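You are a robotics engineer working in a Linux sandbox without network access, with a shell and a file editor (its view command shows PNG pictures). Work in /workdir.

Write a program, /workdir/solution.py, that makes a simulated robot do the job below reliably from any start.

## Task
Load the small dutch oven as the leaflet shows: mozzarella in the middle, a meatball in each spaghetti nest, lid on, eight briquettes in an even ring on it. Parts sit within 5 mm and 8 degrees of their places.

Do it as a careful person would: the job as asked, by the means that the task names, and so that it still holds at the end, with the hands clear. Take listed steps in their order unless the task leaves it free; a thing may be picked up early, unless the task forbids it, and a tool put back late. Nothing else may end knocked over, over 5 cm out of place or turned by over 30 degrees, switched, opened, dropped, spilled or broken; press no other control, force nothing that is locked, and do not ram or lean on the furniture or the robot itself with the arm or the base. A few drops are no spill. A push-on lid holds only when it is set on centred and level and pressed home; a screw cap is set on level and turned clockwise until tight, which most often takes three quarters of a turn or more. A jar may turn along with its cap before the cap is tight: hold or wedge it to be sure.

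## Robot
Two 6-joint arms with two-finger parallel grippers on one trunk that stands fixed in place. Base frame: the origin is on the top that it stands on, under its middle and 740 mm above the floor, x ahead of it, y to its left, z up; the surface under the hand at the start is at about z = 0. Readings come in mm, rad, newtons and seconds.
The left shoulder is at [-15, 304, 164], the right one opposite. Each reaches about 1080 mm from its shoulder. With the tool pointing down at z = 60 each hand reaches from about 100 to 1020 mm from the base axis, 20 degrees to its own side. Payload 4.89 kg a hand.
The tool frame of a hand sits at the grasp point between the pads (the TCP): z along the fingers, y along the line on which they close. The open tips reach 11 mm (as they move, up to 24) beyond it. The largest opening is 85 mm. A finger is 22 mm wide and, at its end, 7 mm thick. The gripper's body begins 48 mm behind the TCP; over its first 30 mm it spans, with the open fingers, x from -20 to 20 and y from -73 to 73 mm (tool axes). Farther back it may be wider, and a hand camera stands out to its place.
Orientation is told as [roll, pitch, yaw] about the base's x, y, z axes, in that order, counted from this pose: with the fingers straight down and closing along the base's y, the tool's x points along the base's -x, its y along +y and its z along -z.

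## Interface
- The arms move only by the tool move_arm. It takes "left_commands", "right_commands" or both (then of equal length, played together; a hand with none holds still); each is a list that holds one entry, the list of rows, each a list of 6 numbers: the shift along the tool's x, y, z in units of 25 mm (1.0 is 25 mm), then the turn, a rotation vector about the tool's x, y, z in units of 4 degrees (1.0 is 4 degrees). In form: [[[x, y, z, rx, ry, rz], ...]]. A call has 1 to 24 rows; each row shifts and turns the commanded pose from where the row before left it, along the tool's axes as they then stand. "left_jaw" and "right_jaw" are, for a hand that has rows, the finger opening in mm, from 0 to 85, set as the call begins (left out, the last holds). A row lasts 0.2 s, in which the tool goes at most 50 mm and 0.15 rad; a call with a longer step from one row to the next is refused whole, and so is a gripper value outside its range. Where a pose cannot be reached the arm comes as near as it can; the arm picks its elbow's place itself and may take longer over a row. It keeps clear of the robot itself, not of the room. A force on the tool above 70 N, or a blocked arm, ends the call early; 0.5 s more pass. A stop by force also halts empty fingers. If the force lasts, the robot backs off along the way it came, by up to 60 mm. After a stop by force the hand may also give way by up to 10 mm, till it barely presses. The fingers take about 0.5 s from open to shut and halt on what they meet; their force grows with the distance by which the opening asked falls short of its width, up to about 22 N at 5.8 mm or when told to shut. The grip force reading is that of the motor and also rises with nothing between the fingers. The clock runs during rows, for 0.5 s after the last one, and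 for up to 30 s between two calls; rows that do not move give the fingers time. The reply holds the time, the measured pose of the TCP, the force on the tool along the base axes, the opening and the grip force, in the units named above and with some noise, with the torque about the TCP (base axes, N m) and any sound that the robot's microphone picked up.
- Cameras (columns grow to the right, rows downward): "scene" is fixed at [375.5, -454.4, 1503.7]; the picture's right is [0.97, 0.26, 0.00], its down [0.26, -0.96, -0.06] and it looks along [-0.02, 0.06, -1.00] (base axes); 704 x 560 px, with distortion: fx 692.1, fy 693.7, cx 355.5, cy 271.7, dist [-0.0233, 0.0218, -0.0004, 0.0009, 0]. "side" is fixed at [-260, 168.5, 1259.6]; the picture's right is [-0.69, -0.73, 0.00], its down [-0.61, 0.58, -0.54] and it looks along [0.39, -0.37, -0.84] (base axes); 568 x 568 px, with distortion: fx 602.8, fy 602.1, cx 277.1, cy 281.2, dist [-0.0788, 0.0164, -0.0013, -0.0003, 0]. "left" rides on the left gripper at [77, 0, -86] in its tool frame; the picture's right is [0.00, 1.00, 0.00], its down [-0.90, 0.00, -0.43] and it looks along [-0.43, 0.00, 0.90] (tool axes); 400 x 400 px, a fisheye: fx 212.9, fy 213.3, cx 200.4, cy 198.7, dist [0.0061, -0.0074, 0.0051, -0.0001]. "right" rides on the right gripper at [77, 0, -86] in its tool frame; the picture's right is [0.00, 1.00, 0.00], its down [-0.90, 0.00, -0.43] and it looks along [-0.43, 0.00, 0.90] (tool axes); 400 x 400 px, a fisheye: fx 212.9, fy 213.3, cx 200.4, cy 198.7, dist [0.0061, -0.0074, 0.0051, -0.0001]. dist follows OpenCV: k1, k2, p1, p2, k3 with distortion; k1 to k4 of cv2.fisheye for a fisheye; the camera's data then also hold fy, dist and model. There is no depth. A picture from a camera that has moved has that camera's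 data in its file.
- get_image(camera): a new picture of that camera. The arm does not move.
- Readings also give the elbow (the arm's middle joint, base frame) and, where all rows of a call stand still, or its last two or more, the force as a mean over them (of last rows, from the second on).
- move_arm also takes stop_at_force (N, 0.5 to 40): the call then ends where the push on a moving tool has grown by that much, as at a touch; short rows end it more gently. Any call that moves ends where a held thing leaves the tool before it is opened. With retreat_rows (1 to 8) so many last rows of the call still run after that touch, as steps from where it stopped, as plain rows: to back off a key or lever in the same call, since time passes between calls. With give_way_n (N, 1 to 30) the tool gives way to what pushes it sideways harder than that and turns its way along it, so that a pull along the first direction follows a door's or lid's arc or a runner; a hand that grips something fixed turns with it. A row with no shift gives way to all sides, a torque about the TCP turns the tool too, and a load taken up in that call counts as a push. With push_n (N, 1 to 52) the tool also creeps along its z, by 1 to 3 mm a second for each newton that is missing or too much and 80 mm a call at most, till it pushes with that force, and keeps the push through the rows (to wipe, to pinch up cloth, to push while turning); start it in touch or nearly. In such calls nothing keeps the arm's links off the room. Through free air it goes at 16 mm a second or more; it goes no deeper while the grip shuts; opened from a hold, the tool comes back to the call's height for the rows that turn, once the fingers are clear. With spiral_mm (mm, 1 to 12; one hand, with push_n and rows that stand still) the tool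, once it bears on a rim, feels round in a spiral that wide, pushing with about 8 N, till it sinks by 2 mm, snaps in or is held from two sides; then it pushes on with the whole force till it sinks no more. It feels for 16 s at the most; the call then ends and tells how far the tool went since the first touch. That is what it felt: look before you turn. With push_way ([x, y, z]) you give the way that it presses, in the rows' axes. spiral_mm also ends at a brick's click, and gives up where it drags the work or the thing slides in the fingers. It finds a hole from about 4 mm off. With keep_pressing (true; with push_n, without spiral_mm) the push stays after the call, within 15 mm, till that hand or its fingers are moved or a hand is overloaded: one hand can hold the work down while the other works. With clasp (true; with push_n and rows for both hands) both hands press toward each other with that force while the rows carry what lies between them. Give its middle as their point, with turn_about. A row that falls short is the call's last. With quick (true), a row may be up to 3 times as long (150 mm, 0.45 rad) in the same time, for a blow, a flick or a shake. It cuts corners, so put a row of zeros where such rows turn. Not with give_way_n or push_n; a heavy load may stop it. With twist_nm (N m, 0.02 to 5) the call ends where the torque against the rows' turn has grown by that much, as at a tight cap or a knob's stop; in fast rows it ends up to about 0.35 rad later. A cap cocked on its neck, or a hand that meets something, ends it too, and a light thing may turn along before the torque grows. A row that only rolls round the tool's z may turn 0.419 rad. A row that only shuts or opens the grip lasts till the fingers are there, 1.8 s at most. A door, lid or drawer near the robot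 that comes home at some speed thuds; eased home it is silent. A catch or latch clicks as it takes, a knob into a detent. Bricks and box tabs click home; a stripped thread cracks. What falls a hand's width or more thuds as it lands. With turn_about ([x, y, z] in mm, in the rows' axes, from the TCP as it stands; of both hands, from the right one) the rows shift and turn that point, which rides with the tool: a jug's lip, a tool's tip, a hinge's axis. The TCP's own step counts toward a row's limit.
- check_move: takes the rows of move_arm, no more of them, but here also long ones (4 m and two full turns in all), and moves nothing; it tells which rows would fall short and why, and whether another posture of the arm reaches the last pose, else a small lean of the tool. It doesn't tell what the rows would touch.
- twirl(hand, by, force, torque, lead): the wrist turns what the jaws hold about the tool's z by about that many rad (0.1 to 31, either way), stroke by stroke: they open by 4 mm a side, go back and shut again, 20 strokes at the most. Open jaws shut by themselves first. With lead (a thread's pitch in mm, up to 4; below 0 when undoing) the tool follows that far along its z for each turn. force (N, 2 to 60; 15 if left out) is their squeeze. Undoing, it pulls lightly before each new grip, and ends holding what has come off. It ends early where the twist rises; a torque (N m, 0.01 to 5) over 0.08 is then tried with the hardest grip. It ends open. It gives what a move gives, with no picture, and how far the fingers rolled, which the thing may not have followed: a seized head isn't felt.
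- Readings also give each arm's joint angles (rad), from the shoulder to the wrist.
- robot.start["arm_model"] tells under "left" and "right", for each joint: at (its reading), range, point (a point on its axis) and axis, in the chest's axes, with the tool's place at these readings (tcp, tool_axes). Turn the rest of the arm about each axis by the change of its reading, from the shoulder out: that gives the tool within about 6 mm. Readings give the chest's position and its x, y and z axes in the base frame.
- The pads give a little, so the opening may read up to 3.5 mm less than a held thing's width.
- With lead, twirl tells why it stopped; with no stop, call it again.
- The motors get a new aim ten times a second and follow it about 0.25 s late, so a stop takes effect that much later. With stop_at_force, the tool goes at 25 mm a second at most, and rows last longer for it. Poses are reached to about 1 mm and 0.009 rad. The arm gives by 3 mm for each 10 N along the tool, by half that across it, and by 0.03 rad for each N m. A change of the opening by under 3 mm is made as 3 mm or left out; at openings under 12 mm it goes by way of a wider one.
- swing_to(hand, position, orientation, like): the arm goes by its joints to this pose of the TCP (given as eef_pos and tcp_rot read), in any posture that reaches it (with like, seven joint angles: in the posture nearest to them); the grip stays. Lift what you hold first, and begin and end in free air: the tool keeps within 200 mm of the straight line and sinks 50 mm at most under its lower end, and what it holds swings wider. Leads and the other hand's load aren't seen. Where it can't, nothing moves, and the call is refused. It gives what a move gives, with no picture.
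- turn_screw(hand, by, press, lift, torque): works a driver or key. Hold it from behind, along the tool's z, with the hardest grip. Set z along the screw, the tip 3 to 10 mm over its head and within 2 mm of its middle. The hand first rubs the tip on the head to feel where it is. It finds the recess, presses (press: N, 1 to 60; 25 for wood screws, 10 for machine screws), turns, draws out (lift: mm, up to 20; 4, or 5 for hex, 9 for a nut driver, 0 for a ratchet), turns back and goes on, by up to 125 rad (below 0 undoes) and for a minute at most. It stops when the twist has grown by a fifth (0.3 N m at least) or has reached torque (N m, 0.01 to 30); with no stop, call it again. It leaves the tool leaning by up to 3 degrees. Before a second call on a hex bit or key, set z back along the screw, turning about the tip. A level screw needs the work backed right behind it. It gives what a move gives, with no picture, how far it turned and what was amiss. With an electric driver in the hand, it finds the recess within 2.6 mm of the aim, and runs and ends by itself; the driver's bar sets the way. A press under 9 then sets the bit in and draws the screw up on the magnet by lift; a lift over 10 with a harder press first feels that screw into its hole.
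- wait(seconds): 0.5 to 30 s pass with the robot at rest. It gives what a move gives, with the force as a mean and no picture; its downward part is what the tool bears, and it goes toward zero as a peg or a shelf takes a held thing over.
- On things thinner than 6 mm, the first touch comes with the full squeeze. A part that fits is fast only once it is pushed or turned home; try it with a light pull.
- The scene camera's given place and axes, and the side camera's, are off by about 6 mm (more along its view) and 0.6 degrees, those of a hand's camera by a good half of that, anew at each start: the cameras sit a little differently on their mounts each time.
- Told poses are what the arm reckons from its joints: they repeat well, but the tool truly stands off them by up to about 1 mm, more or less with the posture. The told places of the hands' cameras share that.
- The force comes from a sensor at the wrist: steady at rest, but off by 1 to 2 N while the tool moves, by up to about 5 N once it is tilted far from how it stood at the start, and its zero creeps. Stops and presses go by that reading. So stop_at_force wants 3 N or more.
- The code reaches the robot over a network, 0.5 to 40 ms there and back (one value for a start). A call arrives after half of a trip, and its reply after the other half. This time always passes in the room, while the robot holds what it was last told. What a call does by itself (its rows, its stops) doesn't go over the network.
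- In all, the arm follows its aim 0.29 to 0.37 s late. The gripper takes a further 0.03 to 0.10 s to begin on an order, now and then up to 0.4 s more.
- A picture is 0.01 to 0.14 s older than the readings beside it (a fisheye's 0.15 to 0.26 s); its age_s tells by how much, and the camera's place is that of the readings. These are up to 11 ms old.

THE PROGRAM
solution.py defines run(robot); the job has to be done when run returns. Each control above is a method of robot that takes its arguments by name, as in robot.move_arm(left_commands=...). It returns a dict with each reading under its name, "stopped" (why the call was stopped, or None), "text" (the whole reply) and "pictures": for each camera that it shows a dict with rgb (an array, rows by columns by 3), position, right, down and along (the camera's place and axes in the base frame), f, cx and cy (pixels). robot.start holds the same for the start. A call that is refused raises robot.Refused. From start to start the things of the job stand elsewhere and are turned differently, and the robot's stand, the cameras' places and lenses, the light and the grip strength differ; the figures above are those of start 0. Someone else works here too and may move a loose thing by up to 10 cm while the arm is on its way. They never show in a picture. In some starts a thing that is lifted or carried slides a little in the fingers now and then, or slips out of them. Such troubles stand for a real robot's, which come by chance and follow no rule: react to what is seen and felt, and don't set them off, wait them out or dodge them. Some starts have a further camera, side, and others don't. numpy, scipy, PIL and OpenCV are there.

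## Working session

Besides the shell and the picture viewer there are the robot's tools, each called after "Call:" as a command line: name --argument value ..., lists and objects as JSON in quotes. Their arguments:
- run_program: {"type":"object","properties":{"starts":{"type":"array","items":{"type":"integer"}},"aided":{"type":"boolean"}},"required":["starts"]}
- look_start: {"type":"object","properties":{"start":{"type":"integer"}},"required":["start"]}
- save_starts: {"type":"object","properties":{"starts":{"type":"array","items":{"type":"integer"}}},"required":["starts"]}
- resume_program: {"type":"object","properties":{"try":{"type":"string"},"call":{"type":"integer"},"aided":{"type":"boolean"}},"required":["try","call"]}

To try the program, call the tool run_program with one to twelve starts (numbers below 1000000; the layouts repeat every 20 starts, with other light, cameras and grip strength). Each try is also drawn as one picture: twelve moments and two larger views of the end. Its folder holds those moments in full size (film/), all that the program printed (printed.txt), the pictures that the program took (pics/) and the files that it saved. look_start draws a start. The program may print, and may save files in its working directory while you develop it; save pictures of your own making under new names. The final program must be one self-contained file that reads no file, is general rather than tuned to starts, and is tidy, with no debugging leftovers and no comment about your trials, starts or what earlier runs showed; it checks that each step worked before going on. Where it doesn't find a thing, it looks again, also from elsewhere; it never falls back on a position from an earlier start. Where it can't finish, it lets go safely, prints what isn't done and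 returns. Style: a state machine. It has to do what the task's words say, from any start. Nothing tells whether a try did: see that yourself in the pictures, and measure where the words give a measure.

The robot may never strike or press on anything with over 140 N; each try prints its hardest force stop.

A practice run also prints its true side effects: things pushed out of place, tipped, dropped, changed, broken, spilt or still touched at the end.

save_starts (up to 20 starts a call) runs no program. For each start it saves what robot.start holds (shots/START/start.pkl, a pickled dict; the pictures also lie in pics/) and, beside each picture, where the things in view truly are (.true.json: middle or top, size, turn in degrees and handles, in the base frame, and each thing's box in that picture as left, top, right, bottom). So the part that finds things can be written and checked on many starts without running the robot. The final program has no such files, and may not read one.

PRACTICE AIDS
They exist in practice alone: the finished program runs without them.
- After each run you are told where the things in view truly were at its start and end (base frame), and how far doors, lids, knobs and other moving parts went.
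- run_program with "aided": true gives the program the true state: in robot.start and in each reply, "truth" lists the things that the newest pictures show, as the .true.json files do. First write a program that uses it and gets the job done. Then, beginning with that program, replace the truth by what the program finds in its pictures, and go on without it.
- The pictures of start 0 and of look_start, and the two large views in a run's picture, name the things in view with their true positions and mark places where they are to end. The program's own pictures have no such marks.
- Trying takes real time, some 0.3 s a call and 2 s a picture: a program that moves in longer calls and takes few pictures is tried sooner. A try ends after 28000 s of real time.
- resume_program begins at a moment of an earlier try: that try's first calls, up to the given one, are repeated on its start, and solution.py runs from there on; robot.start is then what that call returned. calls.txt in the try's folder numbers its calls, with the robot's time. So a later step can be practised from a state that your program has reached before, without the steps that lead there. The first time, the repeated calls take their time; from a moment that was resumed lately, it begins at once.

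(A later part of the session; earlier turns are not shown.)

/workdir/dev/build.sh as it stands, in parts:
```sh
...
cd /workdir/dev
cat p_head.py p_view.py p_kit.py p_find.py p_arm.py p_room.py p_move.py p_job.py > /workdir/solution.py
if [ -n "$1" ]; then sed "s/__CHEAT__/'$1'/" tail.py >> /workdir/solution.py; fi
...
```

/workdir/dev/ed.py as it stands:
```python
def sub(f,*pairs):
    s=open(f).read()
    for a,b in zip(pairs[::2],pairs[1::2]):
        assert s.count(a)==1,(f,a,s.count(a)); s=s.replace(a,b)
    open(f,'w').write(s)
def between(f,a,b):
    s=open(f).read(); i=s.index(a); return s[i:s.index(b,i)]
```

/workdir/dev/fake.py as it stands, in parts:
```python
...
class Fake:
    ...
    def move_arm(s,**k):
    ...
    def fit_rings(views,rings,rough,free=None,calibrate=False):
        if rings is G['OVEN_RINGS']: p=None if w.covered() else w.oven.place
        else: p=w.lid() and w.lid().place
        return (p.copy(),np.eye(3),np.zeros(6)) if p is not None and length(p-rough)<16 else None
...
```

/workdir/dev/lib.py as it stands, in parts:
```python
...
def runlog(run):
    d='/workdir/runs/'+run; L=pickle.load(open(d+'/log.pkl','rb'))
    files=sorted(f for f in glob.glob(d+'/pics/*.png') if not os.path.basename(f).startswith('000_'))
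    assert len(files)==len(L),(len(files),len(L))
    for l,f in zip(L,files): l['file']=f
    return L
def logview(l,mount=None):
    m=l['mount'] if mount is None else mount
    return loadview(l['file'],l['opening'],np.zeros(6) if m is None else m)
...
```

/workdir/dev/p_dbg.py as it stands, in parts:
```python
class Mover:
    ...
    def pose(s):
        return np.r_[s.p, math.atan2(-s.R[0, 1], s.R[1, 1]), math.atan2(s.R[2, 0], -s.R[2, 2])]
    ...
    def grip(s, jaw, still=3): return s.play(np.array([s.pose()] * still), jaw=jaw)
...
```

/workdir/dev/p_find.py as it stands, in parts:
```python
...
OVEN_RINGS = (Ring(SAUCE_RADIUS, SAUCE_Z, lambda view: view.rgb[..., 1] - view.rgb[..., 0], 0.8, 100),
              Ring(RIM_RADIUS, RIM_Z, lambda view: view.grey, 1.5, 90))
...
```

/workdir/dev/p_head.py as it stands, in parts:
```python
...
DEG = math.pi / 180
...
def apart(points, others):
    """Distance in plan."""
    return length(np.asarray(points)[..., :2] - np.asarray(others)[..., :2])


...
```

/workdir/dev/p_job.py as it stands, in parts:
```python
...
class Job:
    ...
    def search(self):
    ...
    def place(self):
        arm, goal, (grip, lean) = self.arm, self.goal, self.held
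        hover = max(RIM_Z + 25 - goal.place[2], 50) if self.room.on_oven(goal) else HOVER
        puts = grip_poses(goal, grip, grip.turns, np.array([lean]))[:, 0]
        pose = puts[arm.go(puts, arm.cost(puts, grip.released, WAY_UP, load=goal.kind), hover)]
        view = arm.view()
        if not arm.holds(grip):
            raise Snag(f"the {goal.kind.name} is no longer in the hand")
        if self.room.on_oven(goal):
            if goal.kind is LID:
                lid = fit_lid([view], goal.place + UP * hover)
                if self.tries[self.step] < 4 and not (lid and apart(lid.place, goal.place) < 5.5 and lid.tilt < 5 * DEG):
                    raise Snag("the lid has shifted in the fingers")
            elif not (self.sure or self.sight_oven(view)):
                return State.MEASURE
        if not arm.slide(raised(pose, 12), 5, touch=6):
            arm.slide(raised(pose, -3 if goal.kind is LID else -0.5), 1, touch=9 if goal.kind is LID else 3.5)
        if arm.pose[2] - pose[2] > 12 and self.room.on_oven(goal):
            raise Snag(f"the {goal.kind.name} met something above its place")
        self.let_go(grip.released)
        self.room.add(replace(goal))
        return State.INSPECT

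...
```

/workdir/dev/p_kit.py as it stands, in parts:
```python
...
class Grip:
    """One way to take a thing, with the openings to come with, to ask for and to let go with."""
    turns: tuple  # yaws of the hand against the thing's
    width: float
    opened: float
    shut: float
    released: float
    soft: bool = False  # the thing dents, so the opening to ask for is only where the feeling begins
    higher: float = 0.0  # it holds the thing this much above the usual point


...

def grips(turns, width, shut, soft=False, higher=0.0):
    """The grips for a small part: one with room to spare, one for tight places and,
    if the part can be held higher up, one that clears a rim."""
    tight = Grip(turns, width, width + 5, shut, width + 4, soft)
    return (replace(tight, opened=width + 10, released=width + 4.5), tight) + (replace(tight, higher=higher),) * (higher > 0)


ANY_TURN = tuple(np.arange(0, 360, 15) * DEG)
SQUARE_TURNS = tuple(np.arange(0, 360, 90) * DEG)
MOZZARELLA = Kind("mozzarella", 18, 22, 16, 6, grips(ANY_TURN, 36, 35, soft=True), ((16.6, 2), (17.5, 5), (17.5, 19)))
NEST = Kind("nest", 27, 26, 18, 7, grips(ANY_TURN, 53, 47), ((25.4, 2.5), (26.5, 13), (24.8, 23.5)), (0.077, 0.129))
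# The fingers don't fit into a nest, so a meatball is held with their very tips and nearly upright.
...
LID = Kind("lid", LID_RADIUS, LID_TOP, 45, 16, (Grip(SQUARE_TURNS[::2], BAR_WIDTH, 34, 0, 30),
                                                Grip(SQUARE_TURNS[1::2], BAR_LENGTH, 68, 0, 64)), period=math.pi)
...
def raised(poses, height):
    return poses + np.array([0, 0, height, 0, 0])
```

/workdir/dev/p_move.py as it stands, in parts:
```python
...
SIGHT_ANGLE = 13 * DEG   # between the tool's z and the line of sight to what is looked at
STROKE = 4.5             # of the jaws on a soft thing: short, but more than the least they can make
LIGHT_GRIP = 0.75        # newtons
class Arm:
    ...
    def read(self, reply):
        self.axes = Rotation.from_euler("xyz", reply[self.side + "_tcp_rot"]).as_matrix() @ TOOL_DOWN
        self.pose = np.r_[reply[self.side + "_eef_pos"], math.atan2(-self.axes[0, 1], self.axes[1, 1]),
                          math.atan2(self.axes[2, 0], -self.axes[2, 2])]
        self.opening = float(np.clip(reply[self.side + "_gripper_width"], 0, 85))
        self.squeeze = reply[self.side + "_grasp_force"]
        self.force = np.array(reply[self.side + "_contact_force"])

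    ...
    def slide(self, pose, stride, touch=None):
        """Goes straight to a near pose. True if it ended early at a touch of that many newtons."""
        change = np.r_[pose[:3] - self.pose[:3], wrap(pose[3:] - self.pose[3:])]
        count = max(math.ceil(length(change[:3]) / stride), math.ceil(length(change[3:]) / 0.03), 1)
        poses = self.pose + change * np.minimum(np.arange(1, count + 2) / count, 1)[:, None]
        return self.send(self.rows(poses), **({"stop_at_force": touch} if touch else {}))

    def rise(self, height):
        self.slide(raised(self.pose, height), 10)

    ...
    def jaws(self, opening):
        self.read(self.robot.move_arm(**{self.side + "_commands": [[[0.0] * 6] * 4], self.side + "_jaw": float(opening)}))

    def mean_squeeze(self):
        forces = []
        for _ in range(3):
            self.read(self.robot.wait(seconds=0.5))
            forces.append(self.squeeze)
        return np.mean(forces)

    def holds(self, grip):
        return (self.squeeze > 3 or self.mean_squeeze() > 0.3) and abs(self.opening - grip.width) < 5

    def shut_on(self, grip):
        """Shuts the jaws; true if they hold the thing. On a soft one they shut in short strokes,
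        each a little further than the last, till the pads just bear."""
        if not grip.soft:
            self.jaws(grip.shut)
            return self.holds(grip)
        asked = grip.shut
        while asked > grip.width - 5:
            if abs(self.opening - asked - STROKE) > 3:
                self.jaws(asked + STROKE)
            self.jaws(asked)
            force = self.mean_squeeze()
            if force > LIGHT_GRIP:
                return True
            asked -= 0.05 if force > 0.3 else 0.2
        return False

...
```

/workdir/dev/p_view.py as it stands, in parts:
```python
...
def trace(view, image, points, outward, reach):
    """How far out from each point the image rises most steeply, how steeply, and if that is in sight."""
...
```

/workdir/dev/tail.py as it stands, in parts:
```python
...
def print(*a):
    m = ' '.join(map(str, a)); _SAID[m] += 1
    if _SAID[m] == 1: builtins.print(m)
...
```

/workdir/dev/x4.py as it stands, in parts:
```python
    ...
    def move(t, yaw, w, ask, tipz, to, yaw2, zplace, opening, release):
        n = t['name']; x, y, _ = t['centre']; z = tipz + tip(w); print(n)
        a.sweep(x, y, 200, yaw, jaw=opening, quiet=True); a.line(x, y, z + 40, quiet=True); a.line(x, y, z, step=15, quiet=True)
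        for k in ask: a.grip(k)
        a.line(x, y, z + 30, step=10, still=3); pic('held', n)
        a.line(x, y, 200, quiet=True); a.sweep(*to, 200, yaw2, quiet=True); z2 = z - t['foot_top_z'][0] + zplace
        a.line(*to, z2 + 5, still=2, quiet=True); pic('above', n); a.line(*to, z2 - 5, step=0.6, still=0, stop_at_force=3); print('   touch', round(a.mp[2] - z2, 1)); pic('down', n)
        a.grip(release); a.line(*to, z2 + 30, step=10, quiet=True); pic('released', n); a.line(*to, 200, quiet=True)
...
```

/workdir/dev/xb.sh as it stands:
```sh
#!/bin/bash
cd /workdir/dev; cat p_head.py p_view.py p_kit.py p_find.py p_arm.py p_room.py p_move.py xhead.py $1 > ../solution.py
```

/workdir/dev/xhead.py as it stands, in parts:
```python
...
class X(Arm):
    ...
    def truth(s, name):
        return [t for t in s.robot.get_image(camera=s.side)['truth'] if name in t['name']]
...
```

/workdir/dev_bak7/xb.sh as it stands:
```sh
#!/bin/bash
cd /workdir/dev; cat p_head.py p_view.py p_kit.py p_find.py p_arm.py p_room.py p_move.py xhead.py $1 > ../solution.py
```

```bash
cd /workdir/dev; awk '/^PLACE.*lid/{c++} c>=1' ../runs/032_start86/trace.txt | head -50 | cut -c1-190; echo; grep -h "mean squeeze" -B2 ../runs/032_start8[0136]/trace.txt | grep -v "^--" | cut -c1-100 | head -70
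```

```text
PLACE t=557 call=325 right lid
    pic 62 call 328 right [ 327.3 -498.6  199. ] [ 0.6 21. ]
   lid fit (array([ 325.7, -497.7,  150.1]), 0.0, np.float64(90.5)) [([325.0, -498.0, 175.0], 0, 91.0)]
      329 rows 9 [ 328.2 -497.2  161.4] F [ -0.1   0.1 -11.8] w 52.0 g 40.4 stopped in row 9 (right hand): the force on the tool changed by as muc 
   SNAG the lid met something above its place
RECOVER t=564 call=329 right lid
PLACE t=567 call=331 right lid
    pic 63 call 334 right [ 238.3 -811.6   83.4] [25.9 20.9]
      335 rows 6 [ 238.5 -812.1   61.5] F [  0.   -0.1 -11.9] w 52.0 g 40.9  
      336 rows 16 [ 238.  -812.2   52.1] F [ -0.1  -0.7 -11.4] w 52.0 g 41.0 stopped in row 15 (right hand): the force on the tool changed by as mu 
      337 jaw 64.00 [ 237.9 -812.2   52.1] F [-0.3 -0.6  0.3] w 64.7 g 0.1  
INSPECT t=582 call=339 right lid
    pic 64 call 342 right [ 339.8 -445.   148.5] [74.9 12.8]
   oven [ 326.3 -498.6    0. ] 0.1 done 7 cpu 0.7
      mozz off goal [-0.4  1.   0. ]  q1.00 err [0.9 1.4 0.4] 
      nest off goal [-0.5  0.2 -0. ]  q1.00 err [0.7 1.3 0.4] 
      nest off goal [-0.9  1.5  0. ]  q1.00 err [0.7 1.1 0.4] 
      nest off goal [0.1 1.4 0. ]  q1.00 err [1.1 1.  0.4] 
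      meat off goal [-0.4 -1.1  0. ]  q0.82 err [-0.6  1.3  0.9] 
      meat off goal [-0.6  1.3  0. ]  q1.00 err [1.1 0.3 0.9] 
      meat off goal [-1.2  1.8  0. ]  q0.90 err [0.9 0.8 1.9] TILT4 
APPROACH t=587 call=342 right lid
    pic 65 call 345 right [ 286.6 -785.4  153.9] [30.4 12.9]
   thing [ 236.1 -812.1    0. ] q1.00 err [0.1 0.9 0. ] y-1
PICK t=591 call=345 right lid
      346 jaw 68.00 [ 286.6 -785.3  153.9] F [-0.1  0.5  0.3] w 68.4 g 0.0  
    pic 66 call 349 right [ 238.  -810.9   84.9] [25.3 20.9]
   lid fit (array([ 236.3, -812.1,    0. ]), 0.0, np.float64(115.5)) [([236.0, -813.0, 26.0], 0, 116.0)]
      350 rows 4 [ 238.  -811.8   71.4] F [ 0.  -0.5  0.3] w 68.4 g 0.0  
      351 rows 10 [ 238.3 -812.    49.8] F [-0.6 -0.2  0.8] w 68.4 g 0.1  
      352 jaw 0.00 [ 238.2 -811.2   49.8] F [3.2 1.3 1.1] w 52.0 g 40.9  
   thing [ 236.3 -812.1    0. ] q1.00 err [0.3 0.9 0. ] y-1
PLACE t=602 call=353 right lid
    pic 67 call 356 right [ 327.4 -499.   198.2] [ 0.2 21.4]
   lid fit (array([ 325. , -498.7,  149.2]), 0.0, np.float64(90.5)) [([324.0, -499.0, 174.0], 0, 90.0)]
      357 rows 9 [ 328.6 -497.8  160.8] F [ -0.4  -0.5 -12.4] w 52.0 g 41.3  
      358 rows 17 [ 328.1 -497.7  148.7] F [ -0.3  -0.4 -11.9] w 52.0 g 40.7 stopped in row 17 (right hand): the force on the tool changed by as mu 
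      359 jaw 64.00 [ 328.1 -497.7  148.8] F [-0.3 -0.2  0.2] w 64.7 g 0.1  
INSPECT t=619 call=361 right lid
    pic 68 call 364 right [ 380.6 -513.4  223.6] [-15.2  13.2]
   oven [ 326.3 -498.6    0. ] 0.1 done 8 cpu 0.4
      lid off goal [-0.6  1.8  0. ] -0 q1.00 err [0.7 1.3 0. ] y0 
APPROACH t=621 call=364 right briquette
    pic 69 call 367 right [ 455.9 -249.1   94.7] [45.2 13. ]
   thing [ 417.9 -288.2    4. ] q0.88 err [0.9 0.8 0. ] y-0
PICK t=625 call=367 right briquette
      368 jaw 50.50 [ 455.9 -249.1   94.8] F [-0.2  0.1  0.4] w 50.4 g 0.1  
    pic 70 call 371 right [ 416.1 -287.8   70.9] [-5.5 -7.2]
      372 rows 4 [ 415.2 -288.    57.7] F [ 0.4  0.  -0.1] w 50.4 g 0.1  
      373 rows 10 [ 415.4 -288.    35.8] F [0.6 0.  0.1] w 50.4 g 0.1  

      32 jaw 39.50 [239.4  -9.9  36.5] F [0.  0.1 0.1] w 40.0 g 0.0  
      33 jaw 35.00 [239.4  -9.9  36.4] F [ 0.1 -0.1  0.6] w 35.6 g 1.0  
        mean squeeze 1.00 w 35.6
    pic 8 call 41 right [ 326.6 -401.2  163. ] [-0.6  7.2]
   in hand [ 0.6  0.3 -0.8] tilt 0 
        mean squeeze 0.93 w 35.6
      31 jaw 39.50 [195.9 143.2  36.2] F [ 0.3  0.2 -0.4] w 39.1 g 0.0  
      32 jaw 35.00 [195.9 143.2  36.2] F [ 0.2  0.3 -0.2] w 35.7 g 1.3  
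        mean squeeze 1.20 w 35.7
    pic 8 call 40 right [ 328.9 -249.5  162.5] [135.1  -6.9]
   in hand [ 0.3 -0.3 -0.4] tilt 1 
        mean squeeze 1.47 w 35.7
      32 jaw 39.50 [178.5 -30.7  36.4] F [-0.2  0.1  0.9] w 40.0 g 0.1  
      33 jaw 35.00 [178.4 -30.7  36.4] F [-0.4  0.3  1.1] w 35.6 g 1.2  
        mean squeeze 0.80 w 35.6
    pic 8 call 41 right [ 328.2 -400.4  160.1] [-0.1  7.5]
   in hand [ 1.   0.4 -0.6] tilt 1 
        mean squeeze 0.97 w 35.6
      35 jaw 39.50 [ 169.  -112.1   35.7] F [ 0.2 -0.3  0.1] w 40.0 g 0.1  
      36 jaw 35.00 [ 169.  -112.1   35.6] F [ 0.3 -0.4  0.3] w 35.6 g 1.1  
        mean squeeze 1.10 w 35.6
    pic 9 call 44 right [ 329.9 -499.9  159.5] [-14.4   7.2]
   in hand [ 2.  -0.2 -1.1] tilt 1 
        mean squeeze 0.63 w 35.6
      106 rows 10 [ 240.5 -104.6   34.8] F [ 0.2 -0.4  0.1] w 63.2 g 0.1  
      107 jaw 47.00 [ 240.8 -105.    34.8] F [0.4 0.  1.4] w 47.6 g 0.6 stopped in row 4 (right hand
        mean squeeze 1.60 w 47.6
      152 rows 10 [ 238.5 -101.3   36. ] F [ 0.5 -0.2  0. ] w 63.2 g 0.1  
      153 jaw 47.00 [ 238.5 -101.3   35.8] F [ 0.1 -0.1  0.5] w 46.8 g 0.3 stopped in row 4 (right h
        mean squeeze 1.40 w 47.2
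      196 rows 10 [ 244.1 -107.    29.2] F [-0.7 -0.3  0.2] w 63.2 g 0.2  
      197 jaw 47.00 [ 244.2 -107.3   28.4] F [ 0.2 -0.3  1.6] w 47.6 g 1.5 stopped in row 4 (left ha
        mean squeeze 1.53 w 47.6
```

```bash
cd /workdir/dev
cat > m4.py <<'E'
def run(robot):
    a = X(robot, 'right'); home = a.pose.copy(); print(home)
    def nest(): return min(a.truth('nest'), key=lambda t: apart(np.array(t['centre']), home))
    for dyaw in (0, 15, 30, -15):
        a.jaws(63); a.slide(home + [0, 0, 0, dyaw * DEG, 0], 2); out = []
        for ask in (55, 54.5, 54, 53.5, 53, 52.5, 52, 51.5, 51):
            a.jaws(ask + 4.5)
            r = robot.move_arm(right_commands=[[[0.] * 6] * 4], right_jaw=float(ask)); f = a.mean_squeeze()
            out.append('%.1f:%.1f/%.1f%s' % (ask, a.opening, f, '!' if r['stopped'] else ''))
            if f > 0.5:
                z0 = nest()['centre'][2]
                try: a.rise(20); out[-1] += '^%d' % (nest()['centre'][2] - z0); a.rise(-20)
                except Snag as e: out[-1] += 'lost'; a.slide(home + [0, 0, 0, dyaw * DEG, 0], 2)
            if f > 4: break
        print(dyaw, *out)
E
./xb.sh m4.py
```

```text
(no output)
```

Call:
resume_program --try "032_start86" --call 64 --aided true

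```text
start 86: the program ran to its end; ended at 369 s after 229 calls; force stops 0; side effects: pasta nest is still touched; picture: runs/033_start86/film.png
truly, at the start (base frame, mm): small oven lid middle [236.0, -814.0, 26.0], turned 116.0 degrees; mozzarella piece middle [167.0, -115.0, 15.0], turned 106.0 degrees; spaghetti nest middle [237.0, -104.0, 17.0], turned -74.0 degrees; frozen meatball middle [184.0, -173.0, 18.0], turned -74.0 degrees; spaghetti nest middle [259.0, -183.0, 17.0], turned -4.0 degrees; frozen meatball middle [200.0, -231.0, 18.0], turned 26.0 degrees; spaghetti nest middle [281.0, -262.0, 17.0], turned 66.0 degrees; frozen meatball middle [216.0, -288.0, 18.0], turned 126.0 degrees; quick-light briquette middle [418.0, -85.0, 17.0], turned -89.0 degrees; quick-light briquette middle [418.0, -153.0, 17.0], turned -85.0 degrees; quick-light briquette middle [418.0, -221.0, 17.0], turned -92.0 degrees; quick-light briquette middle [417.0, -289.0, 17.0], turned -95.0 degrees; quick-light briquette middle [486.0, -85.0, 17.0], turned -97.0 degrees; quick-light briquette middle [486.0, -153.0, 17.0], turned -96.0 degrees; quick-light briquette middle [486.0, -221.0, 17.0], turned -91.0 degrees; quick-light briquette middle [485.0, -289.0, 17.0], turned -97.0 degrees
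truly, at the end (base frame, mm): small oven lid middle [236.0, -814.0, 26.0], turned 116.0 degrees; mozzarella piece middle [325.0, -499.0, 44.0], turned 31.0 degrees; spaghetti nest middle [237.0, -104.0, 17.0], turned -74.0 degrees; frozen meatball middle [184.0, -173.0, 18.0], turned -74.0 degrees; spaghetti nest middle [259.0, -183.0, 17.0], turned -4.0 degrees; frozen meatball middle [200.0, -231.0, 18.0], turned 26.0 degrees; spaghetti nest middle [280.0, -261.0, 17.0], turned 65.0 degrees; frozen meatball middle [216.0, -288.0, 18.0], turned 126.0 degrees; quick-light briquette middle [418.0, -85.0, 17.0], turned -89.0 degrees; quick-light briquette middle [418.0, -153.0, 17.0], turned -85.0 degrees; quick-light briquette middle [418.0, -221.0, 17.0], turned -92.0 degrees; quick-light briquette middle [417.0, -289.0, 17.0], turned -95.0 degrees; quick-light briquette middle [486.0, -85.0, 17.0], turned -97.0 degrees; quick-light briquette middle [486.0, -153.0, 17.0], turned -96.0 degrees; quick-light briquette middle [486.0, -221.0, 17.0], turned -91.0 degrees; quick-light briquette middle [485.0, -289.0, 17.0], turned -97.0 degrees
[ 281.8 -259.7   34.8    0.8    0.1]
0 55.0:55.2/0.1 54.5:54.3/0.0 54.0:54.3/0.0 53.5:53.2/0.1 53.0:53.2/0.1 52.5:52.4/0.0 52.0:52.4/0.1 51.5:51.2/0.1 51.0:51.2/0.1
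15 55.0:55.2/0.1 54.5:54.3/0.1 54.0:54.3/0.0 53.5:53.2/0.1 53.0:53.2/0.1 52.5:52.8/1.0^20 52.0:52.8/0.8^20 51.5:51.2/5.6^20
30 55.0:54.9/0.1 54.5:54.9/0.0 54.0:54.0/0.1 53.5:54.0/0.0 53.0:53.2/0.8^20 52.5:53.2/0.2 52.0:52.4/1.4^20 51.5:52.0/2.2^20 51.0:52.0/2.6^19
-15 55.0:55.6/0.1 54.5:54.9/0.0 54.0:54.9/0.1 53.5:53.6/0.1 53.0:53.6/0.1 52.5:53.2/1.0^20 52.0:52.4/1.3^20 51.5:52.0/2.2^20 51.0:51.6/2.7^20
```

```bash
cd /workdir/dev; cat > m4.py <<'E'
def run(robot):
    a = X(robot, 'right'); home = a.pose.copy()
    for dyaw in (0, 8, 16, 24, 32, -8, -16, -24):
        a.jaws(63); a.slide(home + [0, 0, 0, dyaw * DEG, 0], 2); out = []; ask = 53.; n = 0
        while ask > 45 and n < 9:
            a.jaws(ask + 4.5)
            r = robot.move_arm(right_commands=[[[0.] * 6] * 4], right_jaw=float(ask)); f = a.mean_squeeze()
            if f > 0.3 or n: out.append('%.1f:%.1f%s' % (ask, f, '!' if r['stopped'] else '')); n += 1
            if r['stopped']: break
            ask -= 0.5
        print(dyaw, *out)
    a.jaws(63); a.rise(30)
E
./xb.sh m4.py
```

```text
(no output)
```

Call:
resume_program --try "032_start86" --call 64 --aided true

```text
start 86: the program ran to its end; ended at 843 s after 590 calls; force stops 0; side effects: pasta nest broken; picture: runs/034_start86/film.png
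truly, at the start (base frame, mm): small oven lid middle [236.0, -814.0, 26.0], turned 116.0 degrees; mozzarella piece middle [167.0, -115.0, 15.0], turned 106.0 degrees; spaghetti nest middle [237.0, -104.0, 17.0], turned -74.0 degrees; frozen meatball middle [184.0, -173.0, 18.0], turned -74.0 degrees; spaghetti nest middle [259.0, -183.0, 17.0], turned -4.0 degrees; frozen meatball middle [200.0, -231.0, 18.0], turned 26.0 degrees; spaghetti nest middle [281.0, -262.0, 17.0], turned 66.0 degrees; frozen meatball middle [216.0, -288.0, 18.0], turned 126.0 degrees; quick-light briquette middle [418.0, -85.0, 17.0], turned -89.0 degrees; quick-light briquette middle [418.0, -153.0, 17.0], turned -85.0 degrees; quick-light briquette middle [418.0, -221.0, 17.0], turned -92.0 degrees; quick-light briquette middle [417.0, -289.0, 17.0], turned -95.0 degrees; quick-light briquette middle [486.0, -85.0, 17.0], turned -97.0 degrees; quick-light briquette middle [486.0, -153.0, 17.0], turned -96.0 degrees; quick-light briquette middle [486.0, -221.0, 17.0], turned -91.0 degrees; quick-light briquette middle [485.0, -289.0, 17.0], turned -97.0 degrees
truly, at the end (base frame, mm): small oven lid middle [236.0, -814.0, 26.0], turned 116.0 degrees; mozzarella piece middle [325.0, -499.0, 44.0], turned 31.0 degrees; spaghetti nest middle [237.0, -104.0, 17.0], turned -74.0 degrees; frozen meatball middle [184.0, -173.0, 18.0], turned -74.0 degrees; spaghetti nest middle [259.0, -183.0, 17.0], turned -4.0 degrees; frozen meatball middle [200.0, -231.0, 18.0], turned 26.0 degrees; spaghetti nest middle [280.0, -260.0, 17.0], turned 67.0 degrees; frozen meatball middle [216.0, -288.0, 18.0], turned 126.0 degrees; quick-light briquette middle [418.0, -85.0, 17.0], turned -89.0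 degrees; quick-light briquette middle [418.0, -153.0, 17.0], turned -85.0 degrees; quick-light briquette middle [418.0, -221.0, 17.0], turned -92.0 degrees; quick-light briquette middle [417.0, -289.0, 17.0], turned -95.0 degrees; quick-light briquette middle [486.0, -85.0, 17.0], turned -97.0 degrees; quick-light briquette middle [486.0, -153.0, 17.0], turned -96.0 degrees; quick-light briquette middle [486.0, -221.0, 17.0], turned -91.0 degrees; quick-light briquette middle [485.0, -289.0, 17.0], turned -97.0 degrees
0 49.5:0.5 49.0:1.2 48.5:1.7 48.0:2.0 47.5:3.0 47.0:1.4!
8 50.0:0.8 49.5:0.6 49.0:1.4 48.5:2.0 48.0:2.5 47.5:3.6 47.0:3.8 46.5:5.8 46.0:6.8
16 51.5:0.3 51.0:0.1 50.5:1.4 50.0:2.0 49.5:2.5 49.0:3.2 48.5:0.1!
24 48.5:0.4 48.0:1.4 47.5:1.1 47.0:5.3 46.5:2.9 46.0:1.1!
32 46.0:0.4 45.5:0.0
-8 46.5:1.0 46.0:0.3 45.5:1.4
-16 48.0:0.6 47.5:0.3 47.0:1.6 46.5:2.4 46.0:2.8 45.5:3.3
-24 48.5:0.9 48.0:1.4 47.5:1.0 47.0:0.9!
```

```bash
cd /workdir/dev
python - <<'E'
from ed import *
sub('p_kit.py',
'''    soft: bool = False  # the thing dents, so the opening to ask for is only where the feeling begins
''','''    feel: float = 0.0    # on a thing that dents or breaks, the jaws feel on from `shut` in steps of this
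''',
'def grips(turns, width, shut, soft=False, higher=0.0):','def grips(turns, width, shut, feel=0.0, higher=0.0):',
'width + 4, soft)','width + 4, feel)',
'grips(ANY_TURN, 36, 35, soft=True)','grips(ANY_TURN, 36, 35, feel=0.2)',
'grips(ANY_TURN, 53, 47), ((25.4, 2.5), (26.5, 13), (24.8, 23.5)), (0.077, 0.129))','grips(ANY_TURN, 53, 53.4, feel=0.4), ((25.4, 2.5), (26.5, 13), (24.8, 23.5)),\n            (0.077, 0.129))')
sub('p_move.py',
'''        return (self.squeeze > 3 or self.mean_squeeze() > 0.3) and abs(self.opening - grip.width) < 5
''','''        """Whether the jaws bear on a thing. A light grip can't be read for sure, but its loss ends a move."""
        if grip.feel:
            return self.load is not None
        return abs(self.opening - grip.width) < 5 and (self.squeeze > 3 or self.mean_squeeze() > 0.3)
''',
'''On a soft one they shut in short strokes,
        each a little further than the last, till the pads just bear."""
        if not grip.soft:''','''On a delicate one they shut in short
        strokes, each a little further than the last, till the pads just bear."""
        if not grip.feel:''',
'while asked > grip.width - 5:','while asked > grip.width - 6:',
'asked -= 0.05 if force > 0.3 else 0.2','asked -= grip.feel / 4 if force > 0.3 else grip.feel',
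'# of the jaws on a soft thing','# of the jaws on a delicate thing')
sub('p_job.py',
'''        if not arm.slide(raised(pose, 12), 5, touch=6):
            arm.slide(raised(pose, -3 if goal.kind is LID else -0.5), 1, touch=9 if goal.kind is LID else 3.5)
''','''        arm.slide(raised(pose, 12), 5, touch=9 if goal.kind is LID else 5)
        arm.slide(raised(pose, -3 if goal.kind is LID else -0.5), 1, touch=9 if goal.kind is LID else 3.5)
''')
E
grep -n "soft" p_*.py; cat lib.py; cat > b1.py <<'E'
# perception bias per start from traces
import sys,re,os,numpy as np
np.set_printoptions(precision=1,suppress=True,linewidth=200)
OY={0:-400,1:-250,2:-500,3:-400,4:-100,5:0,6:-500,7:-300,8:-500,9:-250,10:0,11:-350,12:-500,13:-100,14:-500,15:0,16:-200,17:-500,18:-100,19:-100}
vec=lambda s:np.array(s.split(),float)
for d in sys.argv[1:]:
    T=open(d+'/trace.txt').read().split('\n'); s=int(d.split('start')[1])%20; c=np.array([275 if s==9 else 325,OY[s]])
    ov=[vec(m.group(1))[:2]-c for l in T if (m:=re.match(r'   oven \[(.*?)\]',l))]
    fe=[vec(m.group(1))[:2] for l in T if re.match(r' +(mozz|nest|meat) off',l) and (m:=re.search(r'err \[(.*?)\]',l))]
    be=[vec(m.group(1))[:2] for l in T if re.match(r' +(briq) off',l) and (m:=re.search(r'err \[(.*?)\]',l))]
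    bo=[vec(m.group(1))[:2] for l in T if re.match(r' +(briq) off',l) and (m:=re.search(r'goal \[(.*?)\]',l))]
    fo=[vec(m.group(1))[:2] for l in T if re.match(r' +(mozz|nest) off',l) and (m:=re.search(r'goal \[(.*?)\]',l))]
    te=[vec(m.group(1))[:2] for l in T if l.startswith('   thing') and (m:=re.search(r'err \[(.*?)\]',l))]
    g=[l for l in T if 'jaw 0.00' in l][-1].split(' g ')[1][:5]
    print(os.path.basename(d),'oven',np.median(ov[:7],0),'food err',np.median(fe,0),'off',np.median(fo,0),'briq err',np.median(be,0),'off',np.median(bo,0),'tray err',np.median(te,0),'g',g)
E
python b1.py ../runs/03[12]_start* ../runs/025_start*
```

```text
p_find.py:71:def soften(misses):
p_find.py:112:        fit = least_squares(lambda trial: np.r_[soften(np.concatenate(misses(trial))), trial], fit).x
p_find.py:253:        for softness in (reach, 2, 1, 0.7, 0.7):
p_find.py:254:            weights = trust / (1 + ((offsets - terms @ change) / softness) ** 2)
import os, sys, json, pickle, glob
for _p in ('p_head','p_view','p_kit','p_find','p_arm','p_room','p_move','p_job'):
    _f='/workdir/dev/'+_p+'.py'
    if os.path.exists(_f): exec(compile(open(_f).read(),_f,'exec'))
from geo import start, truth, save, sheet, runpics
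def loadview(path, opening=None, mount=np.zeros(6)):
    d=json.load(open(path[:-4]+'.json')); d['rgb']=cv2.imread(path)[:,:,::-1].copy(); return View(d,opening,mount)
def startviews(s):
    st=start(s); return {k:View(p, 85 if k in('left','right') else None) for k,p in st['pictures'].items()}
def top(v,c,hx,hy,step): 
    im,seen=v.sample(v.rgb,level_grid(np.array(c,float),hx,hy,step)); return im.clip(0,255).astype(np.uint8)[::-1,::-1].copy()
def runlog(run):
    d='/workdir/runs/'+run; L=pickle.load(open(d+'/log.pkl','rb'))
    files=sorted(f for f in glob.glob(d+'/pics/*.png') if not os.path.basename(f).startswith('000_'))
    assert len(files)==len(L),(len(files),len(L))
    for l,f in zip(L,files): l['file']=f
    return L
def logview(l,mount=None):
    m=l['mount'] if mount is None else mount
    return loadview(l['file'],l['opening'],np.zeros(6) if m is None else m)
def raw(l): return cv2.imread(l['file'])[:,:,::-1].copy()
031_start65 oven [ 0.1 -0.1] food err [-0.1 -0.2] off [0.3 0.5] briq err [ 0.1 -1.4] off [ 0.5 -0.8] tray err [ 0.3 -0.7] g 33.2 
031_start70 oven [0.8 0.1] food err [ 0.7 -0.1] off [-0.5  0.2] briq err [0.6 0.1] off [-0.3 -0.1] tray err [0.6 0.5] g 28.6 
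031_start72 oven [-0.5 -1.2] food err [-0.5 -1.1] off [-0.3 -1.1] briq err [-1.1 -1.2] off [-0.8 -1.7] tray err [-0.5 -0.2] g 39.8 
031_start74 oven [1.4 0.3] food err [ 1.3 -0.1] off [1.4 0. ] briq err [ 1.5 -0.1] off [ 1.  -0.1] tray err [1.  0.2] g 25.9 
031_start75 oven [-0.2 -1. ] food err [-0.1 -1.2] off [-1.  -0.5] briq err [-1.1  0. ] off [-0.8  0. ] tray err [-0.2 -0.1] g 28.8 
031_start77 oven [ 1.7 -0.2] food err [ 1.2 -0.5] off [-0.1 -0.3] briq err [ 0.8 -0.4] off [ 0.6 -0.6] tray err [ 1.1 -0.1] g 34.0 
032_start72 oven [-0.4 -1. ] food err [-0.5 -1.2] off [ 0.1 -0.6] briq err [-0.6 -1. ] off [-1. -1.] tray err [-0.3 -0.9] g 40.1 
032_start80 oven [-0.1 -1.4] food err [-0.6 -1.7] off [-0.4 -1.3] briq err [-0.5 -1.8] off [-0.2 -1.1] tray err [-0.2 -1.5] g 27.0 
032_start81 oven [0.5 0.5] food err [-0.2  0.4] off [-0.1  0.2] briq err [-0.1  0.2] off [-0.8  0.3] tray err [0.2 0.3] g 37.4 
032_start83 oven [1.6 1. ] food err [1.3 0.5] off [0.9 0.3] briq err [1.2 0.8] off [0.6 0.8] tray err [1.2 0.9] g 20.8 
032_start84 oven [0.1 0.3] food err [-0.6  0.4] off [-0.1 -0.1] briq err [0.9 0.3] off [0.7 0.6] tray err [0.2 0.4] g 41.0 
032_start86 oven [1.  1.3] food err [0.7 1.1] off [-0.4  1.4] briq err [0.4 0.9] off [0.2 0.5] tray err [0.5 0.9] g 40.9 
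032_start87 oven [ 0.6 -0.5] food err [ 0.1 -0.7] off [ 0.6 -0.6] briq err [ 0.2 -0.8] off [ 0.2 -0.4] tray err [ 0.3 -0.4] g 35.6 
032_start89 oven [-0.5  0.1] food err [-0.2 -0.1] off [-0.2 -0.2] briq err [-0.5 -0.4] off [ 0.  -0.2] tray err [-0.6 -0.1] g 43.1 
032_start91 oven [-1.6  0.3] food err [-1.9 -0.1] off [-0.8 -0.6] briq err [-1.9 -0.6] off [-1.3 -1.1] tray err [-1.7 -0.2] g 39.7 
032_start96 oven [-0.2  0.7] food err [-0.3  0.8] off [-0.2  0.8] briq err [-1.1  0. ] off [-1.9 -0.3] tray err [-0.7  0.8] g 35.8 
025_start41 oven [-0.2  1. ] food err [-0.3  1.2] off [0.3 0.1] briq err [-0.8  0.8] off [-0.8  0.8] tray err [-0.5  0.6] g 30.3 
025_start45 oven [-0.1 -0.1] food err [-0.7  0.1] off [-0.6  0.3] briq err [-0.2  0.4] off [0.1 1.6] tray err [-0.2  0.5] g 27.2 
025_start46 oven [1. 0.] food err [ 0.3 -0.5] off [-0.1 -0.4] briq err [ 0.5 -0.6] off [-0.1 -0.3] tray err [-0.2  0.2] g 32.4 
025_start51 oven [-0.1  0. ] food err [-0.6 -0.2] off [-0.2 -0.5] briq err [-0.5 -1.1] off [-0.6 -0.8] tray err [-0.5 -0.2] g 42.5 
025_start53 oven [0.6 0.1] food err [0.  0.2] off [-0.2 -0.2] briq err [-1.1 -1.2] off [-0.9 -0.4] tray err [-0.5 -0.5] g 28.6 
025_start60 oven [ 0.8 -0.9] food err [ 0.8 -1.2] off [-0.2 -1.2] briq err [ 0.8 -1.4] off [ 0.6 -2.1] tray err [ 0.7 -1. ] g 39.4 
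025_start62 oven [-0.6  0.1] food err [-0.9 -0.1] off [-1.1 -0.2] briq err [-1.  -0.2] off [-1.2  0.9] tray err [-0.6  0.2] g 44.5 
025_start63 oven [ 0.2 -0.5] food err [-0.2 -0.8] off [ 0.4 -1.3] briq err [-0.2 -1. ] off [-0.1 -0.4] tray err [ 0.3 -0.7] g 22.5 
025_start68 oven [ 1.9 -0.1] food err [ 2.  -0.5] off [ 0.6 -0.6] briq err [1.8 0.1] off [ 1.  -0.3] tray err [0.9 0.5] g 30.1 
025_start69 oven [-1.2 -0.2] food err [-1.1 -0.3] off [-0.8 -0.9] briq err [-1.7 -1. ] off [-0.9 -0.9] tray err [-1.4 -0.4] g 32.9 
```

```bash
cd /workdir/dev; cat > b2.py <<'E'
from lib import *
np.set_printoptions(precision=1,suppress=True,linewidth=200)
OY={0:-400,1:-250,2:-500,3:-400,4:-100,5:0,6:-500,7:-300,8:-500,9:-250,10:0,11:-350,12:-500,13:-100,14:-500,15:0,16:-200,17:-500,18:-100,19:-100}
for run in sys.argv[1:]:
    L=runlog(run); s=int(run.split('start')[1])%20; c=np.array([275 if s==9 else 325,OY[s],0.])
    print(run)
    mounts={l['cam']:l['mount'] for l in L if l['mount'] is not None}; print({k:np.r_[m[:3],m[3:]/DEG] for k,m in mounts.items()})
    for l in L[:36]:
        if l['state'] in('measure','inspect','place') and l['cam'] in mounts:
            v=logview(l,mounts[l['cam']]); out=[]
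            for rings in (OVEN_RINGS,OVEN_RINGS[:1],OVEN_RINGS[1:]):
                f=fit_rings([v],rings,c); out.append((f[0]-c)[:2] if f else None)
            print(' ',l['state'][:4],l['cam'][0],'cam',(v.place-c).round(),(l['pose'][3:]/DEG).round(),*out)
E
python b2.py 032_start80 032_start91 025_start68
```

```text
032_start80
{'right': array([ 0.9, -1.8, -8.2, -0.3,  0.4,  0.1])}
  meas r cam [  1. -11. 416.] [15. 13.] [ 0.  -1.3] [ 0.5 -1.5] [-0.2 -1.2]
  meas r cam [  1.  -5. 266.] [120.  13.] [ 0.3 -1.2] [ 0.5 -1.3] [ 0.  -1.1]
  meas r cam [  2.  65. 325.] [135.  13.] [-0.  -1.3] [ 0.2 -1.5] [-0.2 -1.2]
  meas r cam [  0. -75. 326.] [105.  13.] [-0.  -1.3] [ 0.1 -1.4] [-0.2 -1.3]
  insp r cam [ -1.   1. 256.] [-60.  13.] [-0.2 -1.1] [-0.  -1.2] [-0.4 -1. ]
  plac r cam [-68.   0. 265.] [-1.  7.] [-0.4 -1.4] [ 0.  -1.5] [-0.7 -1.4]
  insp r cam [ -4.  -1. 255.] [-0. 13.] [-0.3 -1.5] [-0.  -1.6] [-0.5 -1.4]
  plac r cam [-15.  -1. 261.] [-0.  7.] [-0.2 -1.5] [ 0.1 -1.6] [-0.4 -1.4]
  insp r cam [ -4.  -2. 255.] [ 0. 13.] [-0.1 -1.4] [-0.  -1.5] [-0.3 -1.3]
  plac r cam [ 20. -39. 241.] [120.  -7.] [ 0.  -1.1] [ 0.2 -1.1] [-0.1 -0.9]
  insp r cam [ -1.  -6. 255.] [105.  13.] [ 0.2 -1.4] [ 0.5 -1.6] [ 0.1 -1.2]
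  plac r cam [-66. -85. 268.] [45. 14.] [ 0.2 -1.4] [ 0.8 -1.4] [-0.5 -0.5]
  insp r cam [ -1.  -6. 255.] [90. 13.] [ 0.3 -1.4] [ 0.5 -1.5] [ 0.1 -1.3]
  plac r cam [-19.  39. 260.] [-30.   0.] [-0.4 -1.5] [-0.2 -1.6] [-0.7 -1.3]
  insp r cam [ -3.  -0. 255.] [-15.  13.] [-0.4 -1.3] [-0.2 -1.5] [-0.7 -1.2]
  plac r cam [-91.  27. 270.] [15.  7.] [ 0.  -1.6] [ 0.5 -1.7] [-0.4 -1.5]
  insp r cam [ -4.  -2. 255.] [15. 13.] [-0.1 -1.5] [ 0.1 -1.7] [-0.3 -1.4]
  plac r cam [ 66. -26. 250.] [-165.   -7.] [ 0.1 -1. ] [ 0. -1.] [ 0.1 -1.1]
  insp r cam [ -3.  -2. 256.] [-15.  13.] [-0.2 -1.5] [-0.  -1.6] [-0.5 -1.3]
032_start91
{'right': array([-3.7,  3.1, -5.3, -0.2,  0.2,  0. ])}
  meas r cam [  0.  -6. 414.] [15. 13.] [-1.6  0.3] [-1.5  0.4] [-1.7  0.3]
  meas r cam [ -5.   5. 264.] [120.  13.] [-1.4  0.5] [-1.3  0.4] [-1.5  0.7]
  meas r cam [ -2.  75. 324.] [135.  13.] [-1.6  0.1] [-1.4 -0. ] [-1.7  0.2]
  meas r cam [  1. -66. 324.] [105.  13.] [-1.6  0.5] [-1.4  0.6] [-1.8  0.5]
  insp r cam [ -6.  -4. 254.] [-60.  13.] [-2.2  0.1] [-2.1  0.1] [-2.3  0.1]
  plac r cam [-62. -20. 262.] [15.  7.] [-1.8  0.4] [-1.4  0.5] [-2.1  0.5]
  insp r cam [ -1.  -3. 253.] [15. 13.] [-1.4  0.4] [-1.3  0.4] [-1.5  0.5]
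  plac r cam [-26.  -3. 253.] [0. 0.] [-1.5  0.2] [-1.3  0.2] [-1.7  0.2]
  insp r cam [  0.  -3. 254.] [-0. 13.] [-1.6  0.3] [-1.4  0.3] [-1.7  0.4]
  plac r cam [ 19. -29. 243.] [120.  -7.] [-1.6  0.6] [-1.4  0.6] [-1.7  0.6]
  insp r cam [  0.   4. 254.] [120.  13.] [-1.6  0.4] [-1.5  0.3] [-1.7  0.4]
  plac r cam [-49. -88. 268.] [60. 14.] [-1.7  0.7] [-1.6  0.7] [-1.9  0.5]
  insp r cam [  1.   2. 253.] [90. 13.] [-1.5  0.1] [-1.3 -0. ] [-1.7  0.2]
  plac r cam [-24. -23. 258.] [15. -0.] [-1.6  0.1] [-1.3 -0. ] [-1.8  0.2]
  insp r cam [  1.  -3. 254.] [15. 13.] [-1.6  0.2] [-1.4  0.1] [-1.8  0.3]
  plac r cam [-83.  11. 270.] [30.  7.] [-1.4  0.5] [-0.8  0.5] [-1.7  0.4]
  insp r cam [  1.  -3. 254.] [15. 13.] [-1.6  0.8] [-1.4  0.7] [-1.9  0.8]
  plac r cam [-86. -64. 268.] [16.  7.] [-1.8  1.4] [-1.3  1.3] [-2.2  1.7]
  insp r cam [  0.  -3. 253.] [15. 13.] [-1.7  0.5] [-1.5  0.4] [-1.8  0.6]
025_start68
{'right': array([ 1.3, -0.5, -1.9,  0. ,  0.1, -0.2])}
  meas r cam [  4.  -0. 410.] [-15.  13.] [1.8 0.4] [1.9 0.5] [1.7 0.4]
  meas r cam [  1.  -3. 260.] [90. 13.] [1.8 0.4] [2.1 0.3] [1.4 0.5]
  meas r cam [  1.  69. 320.] [105.  13.] [1.6 0.6] [1.9 0.4] [1.3 0.7]
  meas r cam [  3. -70. 320.] [61. 13.] [1.7 0.1] [1.9 0. ] [1.5 0.2]
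  insp r cam [  4.  -0. 250.] [-105.   13.] [ 1.5 -0.7] [ 1.8 -0.6] [ 1.3 -0.7]
  plac r cam [-60.  16. 256.] [-15.   7.] [1.9 0. ] [2.2 0. ] [ 1.7 -0. ]
  insp r cam [  2.   1. 250.] [-15.  13.] [ 2.1 -0.1] [ 2.2 -0.1] [ 1.9 -0.1]
  plac r cam [ -8.   1. 256.] [1. 8.] [ 2.  -0.1] [ 2.4 -0.1] [ 1.7 -0.1]
  insp r cam [  2.   1. 249.] [-15.  13.] [ 2.1 -0.1] [ 2.1 -0.2] [ 2.  -0.1]
  plac r cam [  1. -52. 226.] [105. -14.] [1.8 0.1] [2.  0.2] [ 1.6 -0.2]
  insp r cam [  1.  -2. 251.] [90. 13.] [1.7 0.6] [1.8 0.5] [1.4 0.7]
  plac r cam [ 40.  18. 237.] [-135.   -7.] [ 1.7 -0.6] [ 1.9 -0.6] [ 1.3 -0.8]
  insp r cam [  2.   1. 250.] [-60.  13.] [ 1.8 -0.5] [ 2.  -0.4] [ 1.6 -0.6]
  plac r cam [ 41.  29. 281.] [-59.  21.] [ 2.4 -0.3] [ 2.5 -0.2] [ 2.1 -0.5]
  insp r cam [  3.   1. 250.] [-60.  13.] [ 2.1 -0.5] [ 2.4 -0.4] [ 1.9 -0.6]
  plac r cam [-72.  42. 274.] [ 1. 14.] [2.3 0.4] [2.6 0.4] [2.1 0.4]
  insp r cam [  2.  -0. 250.] [-15.  13.] [1.9 0.2] [2.1 0.3] [1.8 0.1]
  plac r cam [-86. -28. 267.] [-15.   7.] [ 1.9 -0. ] [ 2.3 -0.2] [ 1.6 -0.1]
  insp r cam [  3.   1. 250.] [-15.  13.] [ 2.1 -0.2] [ 2.2 -0.1] [ 2.  -0.2]
  plac r cam [-35.  -0. 308.] [ 0. 21.] None None None
```

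```bash
cd /workdir/dev; cat > b3.py <<'E'
import sys,re,os,numpy as np
np.set_printoptions(precision=1,suppress=True,linewidth=200,floatmode='fixed',sign=' ')
OY={0:-400,1:-250,2:-500,3:-400,4:-100,5:0,6:-500,7:-300,8:-500,9:-250,10:0,11:-350,12:-500,13:-100,14:-500,15:0,16:-200,17:-500,18:-100,19:-100}
vec=lambda s:np.array(s.split(),float); R=[]
for d in sys.argv[1:]:
    T=open(d+'/trace.txt').read().split('\n'); s=int(d.split('start')[1])%20; c=np.array([275 if s==9 else 325,OY[s]])
    if any(l.startswith('PLACE') and 'left' in l for l in T): continue
    ov=np.median([vec(m.group(1))[:2]-c for l in T if (m:=re.match(r'   oven \[(.*?)\]',l))][:7],0)
    A=[];b=[];X=[];bx=[]
    for i,l in enumerate(T):
        if 'in hand' in l:
            yaw=np.radians(vec(re.search(r'\] \[(.*)\]',T[i-1]).group(1))[0]); v=vec(re.search(r'\[(.*?)\]',l).group(1))
            A.append([-np.sin(yaw),np.cos(yaw)]); b.append(v[1]); X.append([-np.cos(yaw),-np.sin(yaw)]); bx.append(v[0])
    A=np.array(A); e=-np.linalg.lstsq(A,b,rcond=None)[0]; res=np.array(b)+A@e; rx=np.array(bx)+np.array(X)@e
    fo=np.median([vec(m.group(1))[:2] for l in T if re.match(r' +(mozz|nest|briq) off',l) and (m:=re.search(r'goal \[(.*?)\]',l))],0)
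    print(os.path.basename(d),'bias',ov,'tcp err',e,'res y %.2f x %.2f mean x %.2f'%(res.std(),1.48*np.median(abs(rx-np.median(rx))),np.median(rx)),'off',fo); R.append([ov,e,fo])
R=np.array(R); print('slope tcp/bias',(R[:,0]*R[:,1]).sum()/(R[:,0]**2).sum(),'off/bias',(R[:,0]*R[:,2]).sum()/(R[:,0]**2).sum())
E
python b3.py ../runs/03[12]_start* ../runs/025_start* ../runs/015_start*
```

```text
031_start72 bias [-0.5 -1.2] tcp err [-0.1 -0.3] res y 0.19 x 0.44 mean x -0.69 off [-0.6 -1.1]
031_start74 bias [ 1.4  0.3] tcp err [ 0.1  0.1] res y 0.29 x 0.85 mean x 0.22 off [ 1.2  0.0]
031_start77 bias [ 1.7 -0.2] tcp err [-0.2 -0.1] res y 0.43 x 0.73 mean x 0.32 off [ 0.4 -0.5]
032_start72 bias [-0.4 -1.0] tcp err [ 0.0 -0.3] res y 0.36 x 0.84 mean x -0.47 off [-0.8 -0.8]
032_start80 bias [-0.1 -1.4] tcp err [ 0.1  0.0] res y 0.27 x 0.80 mean x -0.84 off [-0.3 -1.3]
032_start81 bias [ 0.5  0.5] tcp err [ 0.2 -0.2] res y 0.27 x 0.78 mean x -0.44 off [-0.7  0.3]
032_start83 bias [ 1.6  1.0] tcp err [ 0.1 -0.2] res y 0.29 x 0.89 mean x 1.11 off [ 0.9  0.6]
032_start87 bias [ 0.6 -0.5] tcp err [-0.0 -0.0] res y 0.37 x 0.53 mean x -0.53 off [ 0.3 -0.6]
032_start89 bias [-0.5  0.1] tcp err [-0.0 -0.0] res y 0.28 x 0.50 mean x -0.05 off [ 0.0 -0.2]
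032_start91 bias [-1.6  0.3] tcp err [-0.6  0.3] res y 0.39 x 0.63 mean x -0.51 off [-1.2 -0.9]
032_start96 bias [-0.2  0.7] tcp err [ 0.2 -0.1] res y 0.23 x 0.67 mean x -0.99 off [-0.4  0.0]
025_start41 bias [-0.2  1.0] tcp err [-0.0  0.0] res y 0.29 x 1.20 mean x 0.31 off [-0.5  0.6]
025_start46 bias [ 1.0  0.0] tcp err [ 0.6  0.5] res y 0.27 x 0.93 mean x -0.50 off [-0.1 -0.4]
025_start51 bias [-0.1  0.0] tcp err [ 0.2  0.1] res y 0.39 x 0.40 mean x -0.62 off [-0.4 -0.5]
025_start60 bias [ 0.8 -0.9] tcp err [ 0.2 -0.4] res y 0.33 x 0.77 mean x -0.07 off [ 0.5 -1.5]
025_start62 bias [-0.6  0.1] tcp err [-0.1  0.1] res y 0.29 x 0.71 mean x -0.85 off [-1.2  0.2]
025_start63 bias [ 0.2 -0.5] tcp err [-0.0  0.1] res y 0.34 x 0.81 mean x -0.25 off [ 0.2 -0.4]
025_start68 bias [ 1.9 -0.1] tcp err [ 0.5  0.5] res y 0.34 x 0.76 mean x 0.85 off [ 0.7 -0.5]
025_start69 bias [-1.2 -0.2] tcp err [-0.5  0.2] res y 0.32 x 0.62 mean x -0.28 off [-0.8 -0.9]
015_start40 bias [-0.2  0.8] tcp err [-0.3  0.2] res y 0.26 x 0.44 mean x 0.02 off [-0.1  0.4]Traceback (most recent call last):
  File "/workdir/dev/b3.py", line 14, in <module>
    A=np.array(A); e=-np.linalg.lstsq(A,b,rcond=None)[0]; res=np.array(b)+A@e; rx=np.array(bx)+np.array(X)@e
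                      ~~~~~~~~~~~~~~~^^^^^^^^^^^^^^^^
    _assert_2d(a, b)
    ~~~~~~~~~~^^^^^^
    raise LinAlgError('%d-dimensional array given. Array must be '
            'two-dimensional' % a.ndim)
numpy.linalg.LinAlgError: 1-dimensional array given. Array must be two-dimensional
```

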